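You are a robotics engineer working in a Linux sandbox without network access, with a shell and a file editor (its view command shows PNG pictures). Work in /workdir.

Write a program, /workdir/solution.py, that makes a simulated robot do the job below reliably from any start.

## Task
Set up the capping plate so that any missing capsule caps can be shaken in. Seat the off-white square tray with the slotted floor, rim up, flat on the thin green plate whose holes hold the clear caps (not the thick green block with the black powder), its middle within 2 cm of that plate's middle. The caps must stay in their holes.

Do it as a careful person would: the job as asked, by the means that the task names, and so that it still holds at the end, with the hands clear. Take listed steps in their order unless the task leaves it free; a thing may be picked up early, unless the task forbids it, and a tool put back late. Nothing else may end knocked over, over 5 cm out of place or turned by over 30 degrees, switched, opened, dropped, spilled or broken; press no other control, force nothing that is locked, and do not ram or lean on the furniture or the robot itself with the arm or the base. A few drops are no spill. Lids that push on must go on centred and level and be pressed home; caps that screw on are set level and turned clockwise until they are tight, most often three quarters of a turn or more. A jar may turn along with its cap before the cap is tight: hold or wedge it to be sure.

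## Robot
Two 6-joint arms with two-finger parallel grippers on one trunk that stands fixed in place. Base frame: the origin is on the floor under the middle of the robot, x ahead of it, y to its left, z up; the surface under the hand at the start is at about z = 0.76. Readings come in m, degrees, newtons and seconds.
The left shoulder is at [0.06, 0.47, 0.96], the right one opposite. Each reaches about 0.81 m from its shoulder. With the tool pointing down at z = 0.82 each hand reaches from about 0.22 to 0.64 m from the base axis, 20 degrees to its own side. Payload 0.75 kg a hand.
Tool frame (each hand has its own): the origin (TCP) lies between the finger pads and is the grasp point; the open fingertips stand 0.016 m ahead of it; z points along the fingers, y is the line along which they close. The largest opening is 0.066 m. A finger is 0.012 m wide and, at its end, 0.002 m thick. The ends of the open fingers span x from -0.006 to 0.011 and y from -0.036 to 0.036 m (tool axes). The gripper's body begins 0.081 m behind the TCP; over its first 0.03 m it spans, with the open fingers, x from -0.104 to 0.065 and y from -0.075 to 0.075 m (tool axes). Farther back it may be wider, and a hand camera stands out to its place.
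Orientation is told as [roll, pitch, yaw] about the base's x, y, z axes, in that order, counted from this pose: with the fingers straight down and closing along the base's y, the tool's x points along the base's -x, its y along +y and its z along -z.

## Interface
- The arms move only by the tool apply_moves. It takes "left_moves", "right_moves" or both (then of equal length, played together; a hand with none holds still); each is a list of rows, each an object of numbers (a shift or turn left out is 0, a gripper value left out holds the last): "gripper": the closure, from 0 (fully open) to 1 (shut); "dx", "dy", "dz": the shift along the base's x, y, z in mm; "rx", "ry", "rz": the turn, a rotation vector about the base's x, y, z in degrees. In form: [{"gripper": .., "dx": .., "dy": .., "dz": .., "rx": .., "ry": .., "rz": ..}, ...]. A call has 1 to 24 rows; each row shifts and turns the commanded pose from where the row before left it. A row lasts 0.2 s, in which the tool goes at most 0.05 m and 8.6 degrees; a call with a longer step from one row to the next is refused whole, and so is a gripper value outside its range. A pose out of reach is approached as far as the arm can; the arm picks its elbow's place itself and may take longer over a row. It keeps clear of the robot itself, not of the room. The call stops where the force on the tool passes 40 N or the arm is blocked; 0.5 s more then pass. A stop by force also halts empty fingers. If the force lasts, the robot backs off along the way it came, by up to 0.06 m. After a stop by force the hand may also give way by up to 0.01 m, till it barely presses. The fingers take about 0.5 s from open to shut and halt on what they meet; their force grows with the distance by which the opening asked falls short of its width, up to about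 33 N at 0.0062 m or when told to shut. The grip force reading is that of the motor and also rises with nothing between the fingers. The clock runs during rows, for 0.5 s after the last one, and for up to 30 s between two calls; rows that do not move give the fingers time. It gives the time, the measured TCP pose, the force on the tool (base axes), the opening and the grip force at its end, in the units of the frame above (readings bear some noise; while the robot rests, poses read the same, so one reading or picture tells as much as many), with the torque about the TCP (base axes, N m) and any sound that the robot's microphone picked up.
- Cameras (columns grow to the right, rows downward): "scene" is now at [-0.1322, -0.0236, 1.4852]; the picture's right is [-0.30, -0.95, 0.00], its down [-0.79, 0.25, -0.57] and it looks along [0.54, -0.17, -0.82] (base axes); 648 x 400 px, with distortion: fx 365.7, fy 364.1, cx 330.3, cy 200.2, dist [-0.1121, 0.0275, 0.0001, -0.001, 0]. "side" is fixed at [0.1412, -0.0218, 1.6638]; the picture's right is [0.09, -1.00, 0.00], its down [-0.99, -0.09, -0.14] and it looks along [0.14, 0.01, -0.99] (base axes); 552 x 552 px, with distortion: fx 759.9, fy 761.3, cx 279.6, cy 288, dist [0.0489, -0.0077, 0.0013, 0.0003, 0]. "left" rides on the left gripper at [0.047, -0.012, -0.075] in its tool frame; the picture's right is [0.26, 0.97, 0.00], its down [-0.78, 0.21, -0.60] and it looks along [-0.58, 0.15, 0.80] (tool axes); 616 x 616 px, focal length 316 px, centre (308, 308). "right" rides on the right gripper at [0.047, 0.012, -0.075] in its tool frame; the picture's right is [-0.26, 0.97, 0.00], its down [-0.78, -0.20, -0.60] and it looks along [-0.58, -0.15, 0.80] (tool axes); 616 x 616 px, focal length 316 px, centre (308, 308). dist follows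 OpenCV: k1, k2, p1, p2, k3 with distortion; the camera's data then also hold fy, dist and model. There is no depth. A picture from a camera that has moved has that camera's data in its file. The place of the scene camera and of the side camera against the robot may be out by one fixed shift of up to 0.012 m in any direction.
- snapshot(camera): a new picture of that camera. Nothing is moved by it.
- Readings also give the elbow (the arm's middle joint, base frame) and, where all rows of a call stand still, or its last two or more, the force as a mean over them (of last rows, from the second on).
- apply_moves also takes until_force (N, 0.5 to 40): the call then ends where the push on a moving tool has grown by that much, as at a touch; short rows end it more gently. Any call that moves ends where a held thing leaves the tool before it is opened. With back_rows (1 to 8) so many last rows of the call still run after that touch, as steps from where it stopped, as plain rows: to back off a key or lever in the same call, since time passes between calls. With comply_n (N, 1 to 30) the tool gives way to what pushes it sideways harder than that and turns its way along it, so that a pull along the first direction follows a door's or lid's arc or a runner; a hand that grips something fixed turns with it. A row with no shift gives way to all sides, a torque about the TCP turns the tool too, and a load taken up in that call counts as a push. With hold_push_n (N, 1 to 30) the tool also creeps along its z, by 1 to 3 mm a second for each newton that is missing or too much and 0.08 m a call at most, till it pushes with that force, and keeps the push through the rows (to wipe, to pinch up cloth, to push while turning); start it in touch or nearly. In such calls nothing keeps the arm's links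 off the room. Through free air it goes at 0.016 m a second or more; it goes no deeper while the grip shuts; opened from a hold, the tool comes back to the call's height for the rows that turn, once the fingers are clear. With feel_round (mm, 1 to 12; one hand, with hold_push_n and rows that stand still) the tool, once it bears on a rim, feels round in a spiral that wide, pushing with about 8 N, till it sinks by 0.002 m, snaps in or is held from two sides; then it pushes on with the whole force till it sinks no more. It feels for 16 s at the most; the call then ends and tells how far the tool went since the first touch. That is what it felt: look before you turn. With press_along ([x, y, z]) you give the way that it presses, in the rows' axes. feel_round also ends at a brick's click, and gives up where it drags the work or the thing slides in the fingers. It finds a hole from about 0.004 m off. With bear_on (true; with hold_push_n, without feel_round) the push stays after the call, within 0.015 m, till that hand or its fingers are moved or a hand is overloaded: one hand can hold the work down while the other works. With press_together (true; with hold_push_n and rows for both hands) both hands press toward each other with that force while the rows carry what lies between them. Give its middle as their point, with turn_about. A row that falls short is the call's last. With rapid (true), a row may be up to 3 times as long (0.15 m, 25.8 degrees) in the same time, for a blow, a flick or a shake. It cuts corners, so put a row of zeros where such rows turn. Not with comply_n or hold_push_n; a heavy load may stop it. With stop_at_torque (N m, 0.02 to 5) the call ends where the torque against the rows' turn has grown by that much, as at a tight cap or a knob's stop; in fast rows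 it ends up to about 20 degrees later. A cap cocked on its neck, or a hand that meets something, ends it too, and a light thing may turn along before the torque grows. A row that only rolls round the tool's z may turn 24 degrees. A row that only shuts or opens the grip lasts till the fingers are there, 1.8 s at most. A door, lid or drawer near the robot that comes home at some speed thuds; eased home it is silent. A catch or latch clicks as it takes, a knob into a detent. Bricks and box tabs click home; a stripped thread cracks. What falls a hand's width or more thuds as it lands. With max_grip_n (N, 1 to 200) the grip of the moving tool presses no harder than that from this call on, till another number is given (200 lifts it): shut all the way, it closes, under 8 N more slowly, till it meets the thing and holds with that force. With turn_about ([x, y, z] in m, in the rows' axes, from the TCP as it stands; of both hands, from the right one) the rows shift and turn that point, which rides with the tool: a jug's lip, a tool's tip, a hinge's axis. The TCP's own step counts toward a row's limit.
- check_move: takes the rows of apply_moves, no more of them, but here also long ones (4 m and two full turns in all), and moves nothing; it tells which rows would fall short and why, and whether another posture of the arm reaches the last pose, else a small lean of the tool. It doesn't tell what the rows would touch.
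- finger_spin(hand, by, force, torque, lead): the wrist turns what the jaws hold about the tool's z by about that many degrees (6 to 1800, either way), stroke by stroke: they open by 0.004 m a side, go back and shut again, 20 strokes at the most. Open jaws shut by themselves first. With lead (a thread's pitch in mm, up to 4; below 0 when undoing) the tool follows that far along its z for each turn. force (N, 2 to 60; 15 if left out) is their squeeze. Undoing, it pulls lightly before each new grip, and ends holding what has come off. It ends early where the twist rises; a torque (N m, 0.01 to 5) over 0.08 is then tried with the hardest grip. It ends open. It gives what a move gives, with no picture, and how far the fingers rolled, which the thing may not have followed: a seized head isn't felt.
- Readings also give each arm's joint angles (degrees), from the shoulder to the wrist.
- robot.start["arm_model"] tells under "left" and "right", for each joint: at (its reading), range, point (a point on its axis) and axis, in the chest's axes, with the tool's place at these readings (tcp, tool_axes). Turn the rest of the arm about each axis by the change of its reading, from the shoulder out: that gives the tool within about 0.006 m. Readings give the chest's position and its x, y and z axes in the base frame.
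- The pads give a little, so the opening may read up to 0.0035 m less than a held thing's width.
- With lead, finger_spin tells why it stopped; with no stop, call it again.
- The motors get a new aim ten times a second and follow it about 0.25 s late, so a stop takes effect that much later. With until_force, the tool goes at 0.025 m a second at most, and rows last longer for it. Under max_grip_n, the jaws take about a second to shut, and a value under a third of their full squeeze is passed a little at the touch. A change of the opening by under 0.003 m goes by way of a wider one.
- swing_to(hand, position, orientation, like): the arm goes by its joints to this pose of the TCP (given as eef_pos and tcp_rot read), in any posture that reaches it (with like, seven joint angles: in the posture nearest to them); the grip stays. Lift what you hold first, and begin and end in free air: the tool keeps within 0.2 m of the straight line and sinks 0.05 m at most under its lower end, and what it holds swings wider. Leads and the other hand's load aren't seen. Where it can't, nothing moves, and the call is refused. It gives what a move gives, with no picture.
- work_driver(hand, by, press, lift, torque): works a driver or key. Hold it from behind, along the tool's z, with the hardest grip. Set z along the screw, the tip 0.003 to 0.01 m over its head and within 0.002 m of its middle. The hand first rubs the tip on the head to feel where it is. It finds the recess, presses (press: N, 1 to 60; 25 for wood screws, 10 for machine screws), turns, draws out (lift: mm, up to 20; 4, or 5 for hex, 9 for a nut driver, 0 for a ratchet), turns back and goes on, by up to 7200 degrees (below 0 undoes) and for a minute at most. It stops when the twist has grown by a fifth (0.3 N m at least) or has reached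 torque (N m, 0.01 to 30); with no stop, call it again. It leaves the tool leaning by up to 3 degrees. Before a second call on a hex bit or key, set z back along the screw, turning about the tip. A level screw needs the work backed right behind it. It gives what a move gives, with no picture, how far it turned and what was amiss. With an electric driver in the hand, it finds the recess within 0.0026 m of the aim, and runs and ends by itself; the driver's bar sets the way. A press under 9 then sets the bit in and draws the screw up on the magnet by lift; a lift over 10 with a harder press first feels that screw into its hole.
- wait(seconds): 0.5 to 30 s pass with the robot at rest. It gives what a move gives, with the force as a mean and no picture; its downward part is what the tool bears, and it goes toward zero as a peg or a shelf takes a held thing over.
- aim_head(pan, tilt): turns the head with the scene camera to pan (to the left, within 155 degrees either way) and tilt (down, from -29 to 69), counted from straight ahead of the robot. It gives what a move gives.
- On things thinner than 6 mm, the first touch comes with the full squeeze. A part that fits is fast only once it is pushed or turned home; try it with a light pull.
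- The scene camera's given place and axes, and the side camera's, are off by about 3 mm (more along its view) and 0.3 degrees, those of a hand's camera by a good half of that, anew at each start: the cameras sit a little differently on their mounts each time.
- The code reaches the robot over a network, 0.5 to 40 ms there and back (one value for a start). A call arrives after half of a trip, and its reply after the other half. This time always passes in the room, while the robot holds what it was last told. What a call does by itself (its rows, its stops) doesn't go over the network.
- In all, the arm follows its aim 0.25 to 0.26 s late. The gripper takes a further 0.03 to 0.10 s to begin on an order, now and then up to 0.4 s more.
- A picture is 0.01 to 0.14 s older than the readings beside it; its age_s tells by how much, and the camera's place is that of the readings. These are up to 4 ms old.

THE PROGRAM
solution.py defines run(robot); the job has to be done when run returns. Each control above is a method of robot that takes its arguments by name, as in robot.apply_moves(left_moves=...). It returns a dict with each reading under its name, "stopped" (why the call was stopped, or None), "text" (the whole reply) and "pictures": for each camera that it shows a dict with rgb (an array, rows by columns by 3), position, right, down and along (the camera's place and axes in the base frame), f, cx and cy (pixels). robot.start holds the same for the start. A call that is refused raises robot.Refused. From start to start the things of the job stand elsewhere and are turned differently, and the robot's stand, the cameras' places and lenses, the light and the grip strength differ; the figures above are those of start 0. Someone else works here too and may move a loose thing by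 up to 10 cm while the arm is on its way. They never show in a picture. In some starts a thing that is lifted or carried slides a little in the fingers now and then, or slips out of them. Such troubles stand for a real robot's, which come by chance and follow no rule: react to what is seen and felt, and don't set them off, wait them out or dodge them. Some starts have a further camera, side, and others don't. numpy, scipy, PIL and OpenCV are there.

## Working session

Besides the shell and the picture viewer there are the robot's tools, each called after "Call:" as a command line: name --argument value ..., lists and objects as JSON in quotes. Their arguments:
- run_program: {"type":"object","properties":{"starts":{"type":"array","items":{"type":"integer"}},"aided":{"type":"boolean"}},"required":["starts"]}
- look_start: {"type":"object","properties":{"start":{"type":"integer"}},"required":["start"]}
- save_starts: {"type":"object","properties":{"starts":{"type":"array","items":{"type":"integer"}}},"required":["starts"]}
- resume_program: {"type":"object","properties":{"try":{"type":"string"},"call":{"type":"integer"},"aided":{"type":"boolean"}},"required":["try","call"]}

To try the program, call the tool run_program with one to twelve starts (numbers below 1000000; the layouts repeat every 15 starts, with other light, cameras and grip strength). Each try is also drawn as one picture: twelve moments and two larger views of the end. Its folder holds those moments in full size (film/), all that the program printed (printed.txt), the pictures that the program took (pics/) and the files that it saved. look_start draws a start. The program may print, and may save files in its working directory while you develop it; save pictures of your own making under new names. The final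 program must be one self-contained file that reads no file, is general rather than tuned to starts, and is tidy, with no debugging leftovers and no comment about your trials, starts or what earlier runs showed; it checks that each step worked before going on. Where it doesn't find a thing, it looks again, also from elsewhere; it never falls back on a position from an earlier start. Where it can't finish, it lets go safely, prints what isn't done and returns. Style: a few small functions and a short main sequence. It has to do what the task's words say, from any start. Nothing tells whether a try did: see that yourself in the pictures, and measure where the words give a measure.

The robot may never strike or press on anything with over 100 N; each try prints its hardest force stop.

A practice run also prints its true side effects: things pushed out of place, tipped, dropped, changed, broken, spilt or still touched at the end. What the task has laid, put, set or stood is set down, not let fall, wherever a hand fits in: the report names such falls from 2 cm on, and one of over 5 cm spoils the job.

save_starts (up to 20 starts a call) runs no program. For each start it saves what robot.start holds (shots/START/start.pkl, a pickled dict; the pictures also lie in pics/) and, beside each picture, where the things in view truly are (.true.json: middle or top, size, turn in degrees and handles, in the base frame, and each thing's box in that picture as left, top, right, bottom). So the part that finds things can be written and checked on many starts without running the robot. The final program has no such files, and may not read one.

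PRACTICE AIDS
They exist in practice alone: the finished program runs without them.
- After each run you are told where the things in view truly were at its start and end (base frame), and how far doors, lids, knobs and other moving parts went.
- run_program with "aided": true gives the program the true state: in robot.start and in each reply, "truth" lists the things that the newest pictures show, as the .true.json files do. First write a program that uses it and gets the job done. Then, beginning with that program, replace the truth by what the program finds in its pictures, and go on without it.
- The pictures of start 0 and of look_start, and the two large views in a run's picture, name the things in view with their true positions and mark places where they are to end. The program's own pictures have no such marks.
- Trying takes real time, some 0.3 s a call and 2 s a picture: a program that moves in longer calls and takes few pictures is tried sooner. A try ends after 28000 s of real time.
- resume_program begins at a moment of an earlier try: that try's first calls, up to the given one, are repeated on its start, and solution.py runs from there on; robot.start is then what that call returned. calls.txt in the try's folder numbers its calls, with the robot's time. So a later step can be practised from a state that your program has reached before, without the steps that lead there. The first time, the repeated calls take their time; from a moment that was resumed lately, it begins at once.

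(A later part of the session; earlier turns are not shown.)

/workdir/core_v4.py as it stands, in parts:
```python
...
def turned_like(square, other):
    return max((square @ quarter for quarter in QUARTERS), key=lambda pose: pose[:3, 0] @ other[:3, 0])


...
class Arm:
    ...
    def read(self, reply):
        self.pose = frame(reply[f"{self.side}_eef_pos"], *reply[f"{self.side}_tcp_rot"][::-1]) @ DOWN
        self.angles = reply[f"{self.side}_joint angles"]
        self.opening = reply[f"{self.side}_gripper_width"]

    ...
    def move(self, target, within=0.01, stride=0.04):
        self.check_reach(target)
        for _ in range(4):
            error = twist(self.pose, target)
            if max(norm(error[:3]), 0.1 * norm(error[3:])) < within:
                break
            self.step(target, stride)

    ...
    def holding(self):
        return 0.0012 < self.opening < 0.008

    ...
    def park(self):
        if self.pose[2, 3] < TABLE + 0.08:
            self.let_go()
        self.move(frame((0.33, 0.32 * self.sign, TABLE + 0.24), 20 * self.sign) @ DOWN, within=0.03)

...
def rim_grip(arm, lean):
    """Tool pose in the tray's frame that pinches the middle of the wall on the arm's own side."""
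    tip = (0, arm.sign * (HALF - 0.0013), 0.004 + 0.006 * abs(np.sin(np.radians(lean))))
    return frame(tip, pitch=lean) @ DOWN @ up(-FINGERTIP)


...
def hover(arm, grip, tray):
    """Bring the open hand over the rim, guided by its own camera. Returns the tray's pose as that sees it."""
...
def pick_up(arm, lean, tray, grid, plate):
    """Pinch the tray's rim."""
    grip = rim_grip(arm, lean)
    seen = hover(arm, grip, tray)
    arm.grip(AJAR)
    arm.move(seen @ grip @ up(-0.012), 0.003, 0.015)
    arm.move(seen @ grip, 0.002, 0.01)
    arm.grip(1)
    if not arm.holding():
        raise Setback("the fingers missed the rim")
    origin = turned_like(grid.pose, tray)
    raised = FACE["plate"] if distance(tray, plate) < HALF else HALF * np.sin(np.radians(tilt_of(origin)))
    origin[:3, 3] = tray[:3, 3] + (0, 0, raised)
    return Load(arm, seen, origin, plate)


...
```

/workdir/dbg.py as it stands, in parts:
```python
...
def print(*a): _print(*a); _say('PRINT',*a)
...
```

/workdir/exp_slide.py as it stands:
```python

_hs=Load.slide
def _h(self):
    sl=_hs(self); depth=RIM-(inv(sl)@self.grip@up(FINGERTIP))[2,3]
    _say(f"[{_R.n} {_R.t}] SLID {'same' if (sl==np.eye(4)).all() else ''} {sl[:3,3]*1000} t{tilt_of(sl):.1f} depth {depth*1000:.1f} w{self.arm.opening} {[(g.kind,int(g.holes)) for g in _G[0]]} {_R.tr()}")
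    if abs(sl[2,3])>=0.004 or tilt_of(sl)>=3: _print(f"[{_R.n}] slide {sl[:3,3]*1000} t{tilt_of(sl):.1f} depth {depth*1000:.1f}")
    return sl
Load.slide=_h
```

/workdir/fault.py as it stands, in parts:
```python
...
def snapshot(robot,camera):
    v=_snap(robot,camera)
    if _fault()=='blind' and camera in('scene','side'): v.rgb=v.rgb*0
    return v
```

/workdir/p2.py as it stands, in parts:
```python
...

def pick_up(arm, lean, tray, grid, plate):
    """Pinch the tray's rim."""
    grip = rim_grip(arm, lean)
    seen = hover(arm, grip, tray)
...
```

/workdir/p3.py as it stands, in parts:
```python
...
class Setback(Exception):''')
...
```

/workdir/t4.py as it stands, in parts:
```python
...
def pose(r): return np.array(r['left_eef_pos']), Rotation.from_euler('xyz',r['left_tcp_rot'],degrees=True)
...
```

View /workdir/runs/022_start305/film.png

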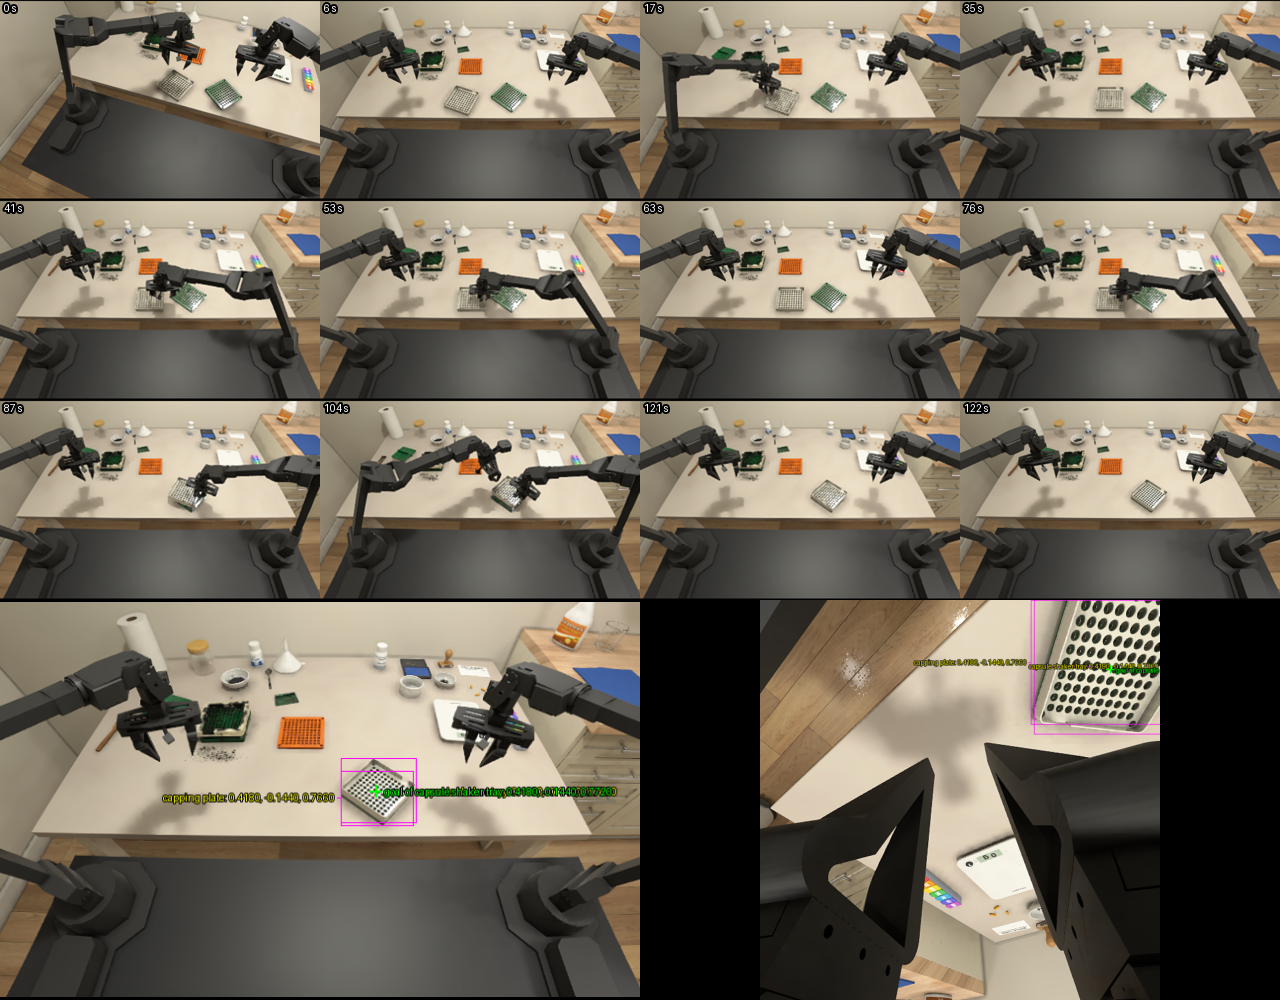

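```bash
cd /workdir && cat runs/022_start305/calls.txt | sed -n 28,50p | tr '\n' ';'; cat > solution.py <<'EOF'
def run(robot):
    def show(r):
        print(r["t"], r["right_eef_pos"], r["right_tcp_rot"], "w", r["right_gripper_width"], "F", r["right_grip_force"], r["right_force"], r.get("stopped"))
    show(robot.start)
    for _ in range(2):
        show(robot.wait(seconds=0.5))
    print([t for t in robot.snapshot(camera="right").get("truth", []) if "tray" in t["name"]])
EOF
```

```text
28 36.0 s aim_head;29 36.1 s snapshot;30 37.5 s apply_moves;31 41.4 s apply_moves;32 41.4 s snapshot;33 43.3 s apply_moves;34 44.4 s apply_moves;35 44.4 s snapshot;36 45.8 s apply_moves;37 47.3 s apply_moves;38 48.7 s apply_moves;39 49.8 s apply_moves;40 50.9 s apply_moves;41 52.1 s apply_moves;42 53.2 s apply_moves;43 54.1 s apply_moves;44 56.1 s apply_moves;45 58.0 s apply_moves;46 61.9 s apply_moves;47 62.9 s aim_head;48 63.0 s snapshot;49 65.5 s apply_moves;50 69.2 s apply_moves;
```

Call:
resume_program --try "022_start306" --call 19 --aided true

```text
start 306: the program ran to its end; ended at 29 s after 3 calls; force stops 0; side effects: shaker tray is still touched; picture: runs/023_start306/film.png
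truly, at the start (base frame, m): capsule shaker tray middle [0.372, 0.09, 0.774], turned 5.0 degrees; capping plate face top [0.372, -0.149, 0.772], turned 112.0 degrees; capsule cap middle [0.33, -0.131, 0.77], turned 34.0 degrees; capsule cap middle [0.318, -0.136, 0.77], turned 53.0 degrees; capsule cap middle [0.335, -0.143, 0.77], turned 127.0 degrees; capsule cap middle [0.325, -0.119, 0.77], turned 116.0 degrees; capsule cap middle [0.313, -0.124, 0.77], turned -35.0 degrees; capsule cap middle [0.342, -0.126, 0.77], turned -7.0 degrees; capsule cap middle [0.305, -0.141, 0.77], turned 31.0 degrees; capsule cap middle [0.347, -0.138, 0.77], turned 135.0 degrees; capsule cap middle [0.31, -0.153, 0.77], turned -123.0 degrees; capsule cap middle [0.337, -0.114, 0.77], turned 38.0 degrees; capsule cap middle [0.301, -0.129, 0.77], turned -78.0 degrees; capsule cap middle [0.32, -0.107, 0.77], turned 133.0 degrees; capsule cap middle [0.308, -0.112, 0.77], turned -177.0 degrees; capsule cap middle [0.354, -0.121, 0.77], turned -6.0 degrees
truly, at the end (base frame, m): capsule shaker tray middle [0.373, 0.084, 0.774], turned 5.0 degrees; capping plate face top [0.372, -0.149, 0.772], turned 112.0 degrees; capsule cap middle [0.392, -0.078, 0.77], turned -170.0 degrees; capsule cap middle [0.38, -0.083, 0.77], turned -95.0 degrees; capsule cap middle [0.368, -0.087, 0.77], turned -146.0 degrees; capsule cap middle [0.397, -0.09, 0.77], turned 24.0 degrees; capsule cap middle [0.356, -0.092, 0.77], turned 81.0 degrees; capsule cap middle [0.385, -0.095, 0.77], turned -71.0 degrees; capsule cap middle [0.373, -0.1, 0.77], turned 177.0 degrees; capsule cap middle [0.344, -0.097, 0.77], turned 100.0 degrees; capsule cap middle [0.414, -0.097, 0.77], turned 150.0 degrees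; capsule cap middle [0.402, -0.102, 0.77], turned 177.0 degrees; capsule cap middle [0.361, -0.104, 0.77], turned -62.0 degrees; capsule cap middle [0.39, -0.107, 0.77], turned 166.0 degrees; capsule cap middle [0.332, -0.102, 0.77], turned -27.0 degrees; capsule cap middle [0.378, -0.112, 0.77], turned -120.0 degrees
26.5 [0.3798, 0.0183, 0.7855] [-2.2, -12.6, 9.9] w 0.0122 F 31.9 [7.8, 15.6, 8.9] None
27.5 [0.3798, 0.0183, 0.7855] [-2.2, -12.6, 9.9] w 0.0122 F 31.8 [8.1, 14.0, 8.2] None
28.5 [0.3798, 0.0183, 0.7855] [-2.2, -12.6, 9.9] w 0.0122 F 31.7 [6.7, 12.9, 7.5] None
[{'name': 'capsule shaker tray', 'centre': [0.373, 0.084, 0.774], 'size': [0.153, 0.153, 0.028], 'yaw': 5.0, 'tilt': 0, 'foot_top_z': [0.76, 0.788]}]
```

```bash
cd /workdir && cp core.py solution.py && ls runs/023_start306/pics && python - <<'EOF'
from PIL import Image; import glob
f=sorted(glob.glob('runs/023_start306/pics/*_right.png'))[-1]
Image.open(f).convert('RGB').crop((170,110,470,360)).resize((1050,875),Image.LANCZOS).save('m_jam.png')
EOF
```

```text
028_right.json
028_right.png
```

View /workdir/m_jam.png

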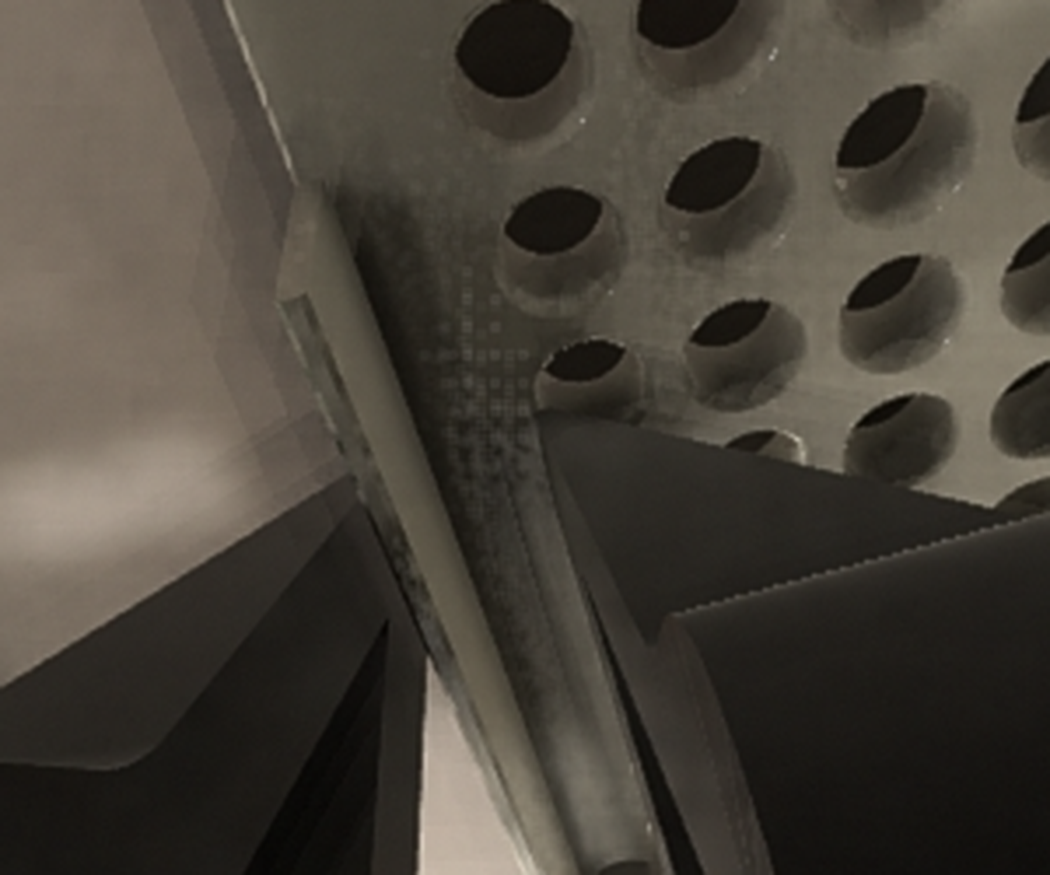

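```bash
cd /workdir && python - <<'EOF'
s=open('core.py').read()
old=s[s.index("def pick_up(arm, lean, tray, grid, plate):"):s.index("    origin = turned_like(grid.pose, tray)")]
new='''def pinch(arm, tool):
    """Lower the fingers astride the rim and shut them; a little higher where a tip catches in a hole of the floor."""
    arm.grip(AJAR)
    arm.move(tool @ up(-0.012), 0.003, 0.015)
    arm.move(tool, 0.002, 0.01)
    for _ in range(3):
        arm.grip(1)
        if arm.holding():
            return
        arm.grip(AJAR)
        arm.move(up(0.003) @ arm.pose, 0.0015, 0.01)
    raise Setback("the fingers missed the rim")


def pick_up(arm, lean, tray, grid, plate):
    grip = rim_grip(arm, lean)
    seen = hover(arm, grip, tray)
    pinch(arm, seen @ grip)
'''
s=s.replace(old,new)
open('core.py','w').write(s)
EOF
awk 'length>120{print FILENAME": "FNR": "length}' core.py
cat > fault3.py <<'EOF'

_pinch=pinch
def pinch(arm,tool):
    g=arm.grip
    def gg(c):
        g(c); print('grip',c,arm.opening,'z',round((arm.pose[2,3]-tool[2,3])*1000,1))
    arm.grip=gg
    try: _pinch(arm,up(-0.004)@tool)
    finally: del arm.grip
EOF
cat core.py dbg.py exp_slide.py fault3.py > solution.py
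```

```text
(no output)
```

Call:
run_program --starts '[305,306]' --aided true

```text
start 305: the program ran to its end; ended at 107 s after 102 calls; force stops 0; side effects: none; picture: runs/024_start305/film.png
truly, at the start (base frame, m): capsule shaker tray middle [0.389, 0.121, 0.774], turned 68.0 degrees; capping plate face top [0.418, -0.145, 0.772], turned 48.0 degrees; capsule cap middle [0.379, -0.101, 0.77], turned -66.0 degrees; capsule cap middle [0.413, -0.063, 0.77], turned 86.0 degrees; capsule cap middle [0.387, -0.092, 0.77], turned 173.0 degrees; capsule cap middle [0.397, -0.1, 0.77], turned -59.0 degrees; capsule cap middle [0.404, -0.072, 0.77], turned -142.0 degrees; capsule cap middle [0.407, -0.109, 0.77], turned 63.0 degrees; capsule cap middle [0.416, -0.118, 0.77], turned 71.0 degrees; capsule cap middle [0.396, -0.082, 0.77], turned -33.0 degrees; capsule cap middle [0.423, -0.071, 0.77], turned 119.0 degrees; capsule cap middle [0.415, -0.099, 0.77], turned -29.0 degrees; capping plate middle [0.418, -0.145, 0.766], turned 48.0 degrees; capsule cap middle [0.425, -0.108, 0.77], turned -71.0 degrees; capsule cap middle [0.424, -0.09, 0.77], turned 52.0 degrees; capsule cap middle [0.443, -0.107, 0.77], turned -144.0 degrees
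truly, at the end (base frame, m): capsule shaker tray middle [0.418, -0.145, 0.786], turned 48.0 degrees; capping plate face top [0.418, -0.145, 0.772], turned 48.0 degrees; capping plate middle [0.418, -0.145, 0.766], turned 48.0 degrees; filled capsule body middle [0.652, 0.317, 0.785], turned 108.0 degrees; filled capsule body middle [0.652, 0.33, 0.785], turned -104.0 degrees; filled capsule body middle [0.652, 0.304, 0.785], turned -4.0 degrees; filled capsule body middle [0.652, 0.343, 0.785], turned -44.0 degrees; filled capsule body middle [0.652, 0.356, 0.785], turned 79.0 degrees; filled capsule body middle [0.652, 0.369, 0.785], turned 47.0 degrees; filled capsule body middle [0.665, 0.317, 0.785], turned -58.0 degrees; filled capsule body middle [0.665, 0.33, 0.785], turned -162.0 degrees; filled capsule body middle [0.665, 0.304, 0.785], turned 175.0 degrees; filled capsule body middle [0.665, 0.343, 0.785], turned -2.0 degrees; filled capsule body middle [0.665, 0.291, 0.785], turned 18.0 degrees; filled capsule body middle [0.665, 0.356, 0.785], turned -24.0 degrees; filled capsule body middle [0.665, 0.369, 0.785], turned 19.0 degrees
truly, parts that move: kitchen scale tare button slides from 0 (shut) to 2 (open) mm: -0 at the start, -0 to -0 on the way, -0 at the end; pill box's Monday lid turns from 0 (shut) to 125 (open) degrees: -0 at the start, -0 to -0 on the way, -0 at the end
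grip 0.58 0.0278 z 40.4
grip 1 0.0022 z -4.6
grip 0.58 0.028 z 39.7
grip 1 0.0021 z -2.2
[99 99.8] seat (2, 'OFF [ 0.2 -0.5 -1.1] y-0.4 t0.2') | T [0.418, -0.145, 0.786] t0 rel [0. 0. 0.] y0 P[0.418, -0.145] c5
The tray is seated on the capping plate.

start 306: the program ran to its end; ended at 130 s after 128 calls; force stops 0; side effects: none; picture: runs/024_start306/film.png
truly, at the start (base frame, m): capsule shaker tray middle [0.372, 0.09, 0.774], turned 5.0 degrees; capping plate face top [0.372, -0.149, 0.772], turned 112.0 degrees; capsule cap middle [0.33, -0.131, 0.77], turned 34.0 degrees; capsule cap middle [0.318, -0.136, 0.77], turned 53.0 degrees; capsule cap middle [0.335, -0.143, 0.77], turned 127.0 degrees; capsule cap middle [0.325, -0.119, 0.77], turned 116.0 degrees; capsule cap middle [0.313, -0.124, 0.77], turned -35.0 degrees; capsule cap middle [0.342, -0.126, 0.77], turned -7.0 degrees; capsule cap middle [0.305, -0.141, 0.77], turned 31.0 degrees; capsule cap middle [0.347, -0.138, 0.77], turned 135.0 degrees; capsule cap middle [0.31, -0.153, 0.77], turned -123.0 degrees; capsule cap middle [0.337, -0.114, 0.77], turned 38.0 degrees; capsule cap middle [0.301, -0.129, 0.77], turned -78.0 degrees; capsule cap middle [0.32, -0.107, 0.77], turned 133.0 degrees; capsule cap middle [0.308, -0.112, 0.77], turned -177.0 degrees; capsule cap middle [0.354, -0.121, 0.77], turned -6.0 degrees
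truly, at the end (base frame, m): capsule shaker tray middle [0.372, -0.149, 0.786], turned 22.0 degrees; capping plate face top [0.372, -0.149, 0.772], turned 112.0 degrees; capsule cap middle [0.335, -0.213, 0.77], turned 14.0 degrees; capsule cap middle [0.325, -0.189, 0.77], turned 170.0 degrees; capsule cap middle [0.349, -0.179, 0.77], turned 90.0 degrees; capsule cap middle [0.344, -0.167, 0.77], turned -26.0 degrees; capsule cap middle [0.38, -0.153, 0.77], turned -43.0 degrees; capping plate middle [0.372, -0.149, 0.766], turned 112.0 degrees; capsule cap middle [0.376, -0.141, 0.77], turned 18.0 degrees; capsule cap middle [0.402, -0.102, 0.77], turned 173.0 degrees; sprung hole plate middle [0.66, 0.3, 0.793], slid to -0.0 (shut 0.0, open 0.014); powder guard frame middle [0.66, 0.3, 0.802], turned -90.0 degrees; body plate middle [0.66, 0.3, 0.784], turned -90.0 degrees; kitchen scale tare button middle [0.6, -0.569, 0.779], slid to -0.0 (shut 0.0, open 0.002)
truly, parts that move: sprung hole plate slides from 0 (shut) to 14 (open) mm: -0 at the start, -0 to -0 on the way, -0 at the end; kitchen scale tare button slides from 0 (shut) to 2 (open) mm: -0 at the start, -0 to -0 on the way, -0 at the end
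Looking again: the tray has been moved
grip 0.58 0.0283 z 39.0
grip 1 0.0022 z -3.6
Looking again: the tray has slipped out of the fingers
STOP 30 stopped in row 2 (right hand): the held thing left the tool; the commanded pose is now the measured 
Looking again: the right hand was stopped: stopped in row 2 (right hand): the held thing left the tool; the commanded pose is now the measured one
grip 0.58 0.0278 z 39.3
grip 1 0.0021 z -3.3
[124 123.0] seat (2, 'OFF [ 0.4  0.7 -0.8] y-0.1 t0.1') | T [0.372, -0.149, 0.786] t0 rel [0. 0. 0.] y0 P[0.372, -0.149] c7
The tray is seated on the capping plate.
```

```bash
cd /workdir && cat core.py > solution.py && cat >> solution.py <<'EOF'

def run(robot):
    arm = Arm(robot, "right"); arm.slack = np.zeros(6)
    g = arm.grip
    def gg(c):
        g(c); print("grip", c, arm.opening, np.round(arm.pose[:3, 3] * 1000, 1))
    arm.grip = gg
    for _ in range(3):
        arm.grip(1)
        if arm.holding():
            break
        arm.grip(AJAR)
        arm.move(up(0.003) @ arm.pose, 0.0015, 0.01)
    print([t for t in robot.snapshot(camera="right").get("truth", []) if "tray" in t["name"]])
    arm.park()
EOF
```

```text
(no output)
```

Call:
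resume_program --try "022_start306" --call 19 --aided true

```text
start 306: the program ran to its end; ended at 42 s after 12 calls; force stops 0; side effects: none; picture: runs/025_start306/film.png
truly, at the start (base frame, m): capsule shaker tray middle [0.372, 0.09, 0.774], turned 5.0 degrees; capping plate face top [0.372, -0.149, 0.772], turned 112.0 degrees; capsule cap middle [0.33, -0.131, 0.77], turned 34.0 degrees; capsule cap middle [0.318, -0.136, 0.77], turned 53.0 degrees; capsule cap middle [0.335, -0.143, 0.77], turned 127.0 degrees; capsule cap middle [0.325, -0.119, 0.77], turned 116.0 degrees; capsule cap middle [0.313, -0.124, 0.77], turned -35.0 degrees; capsule cap middle [0.342, -0.126, 0.77], turned -7.0 degrees; capsule cap middle [0.305, -0.141, 0.77], turned 31.0 degrees; capsule cap middle [0.347, -0.138, 0.77], turned 135.0 degrees; capsule cap middle [0.31, -0.153, 0.77], turned -123.0 degrees; capsule cap middle [0.337, -0.114, 0.77], turned 38.0 degrees; capsule cap middle [0.301, -0.129, 0.77], turned -78.0 degrees; capsule cap middle [0.32, -0.107, 0.77], turned 133.0 degrees; capsule cap middle [0.308, -0.112, 0.77], turned -177.0 degrees; capsule cap middle [0.354, -0.121, 0.77], turned -6.0 degrees
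truly, at the end (base frame, m): capsule shaker tray middle [0.374, 0.09, 0.774], turned 5.0 degrees; capping plate face top [0.372, -0.149, 0.772], turned 112.0 degrees; capsule cap middle [0.34, -0.225, 0.77], turned 45.0 degrees; capsule cap middle [0.352, -0.22, 0.77], turned -3.0 degrees; capsule cap middle [0.335, -0.213, 0.77], turned 14.0 degrees; capsule cap middle [0.364, -0.216, 0.77], turned -31.0 degrees; capsule cap middle [0.347, -0.208, 0.77], turned -102.0 degrees; capsule cap middle [0.33, -0.201, 0.77], turned -149.0 degrees; capsule cap middle [0.359, -0.203, 0.77], turned 52.0 degrees; capsule cap middle [0.342, -0.196, 0.77], turned 62.0 degrees; capsule cap middle [0.388, -0.206, 0.77], turned -25.0 degrees; capsule cap middle [0.354, -0.191, 0.77], turned -72.0 degrees; capsule cap middle [0.325, -0.189, 0.77], turned 166.0 degrees; capsule cap middle [0.383, -0.194, 0.77], turned 42.0 degrees; capsule cap middle [0.337, -0.184, 0.77], turned -27.0 degrees; capsule cap middle [0.4, -0.201, 0.77], turned -17.0 degrees
truly, parts that move: sprung hole plate slides from 0 (shut) to 14 (open) mm: -0 at the start, -0 to -0 on the way, -0 at the end
grip 1 0.0122 [379.8  18.3 785.5]
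grip 0.58 0.028 [380.   17.9 785.3]
grip 1 0.0022 [380.5  19.1 790.6]
[{'name': 'capsule shaker tray', 'centre': [0.374, 0.09, 0.774], 'size': [0.153, 0.153, 0.028], 'yaw': 5.0, 'tilt': 0, 'foot_top_z': [0.76, 0.788]}]
grip 0.58 0.0279 [380.5  19.4 790.7]
```

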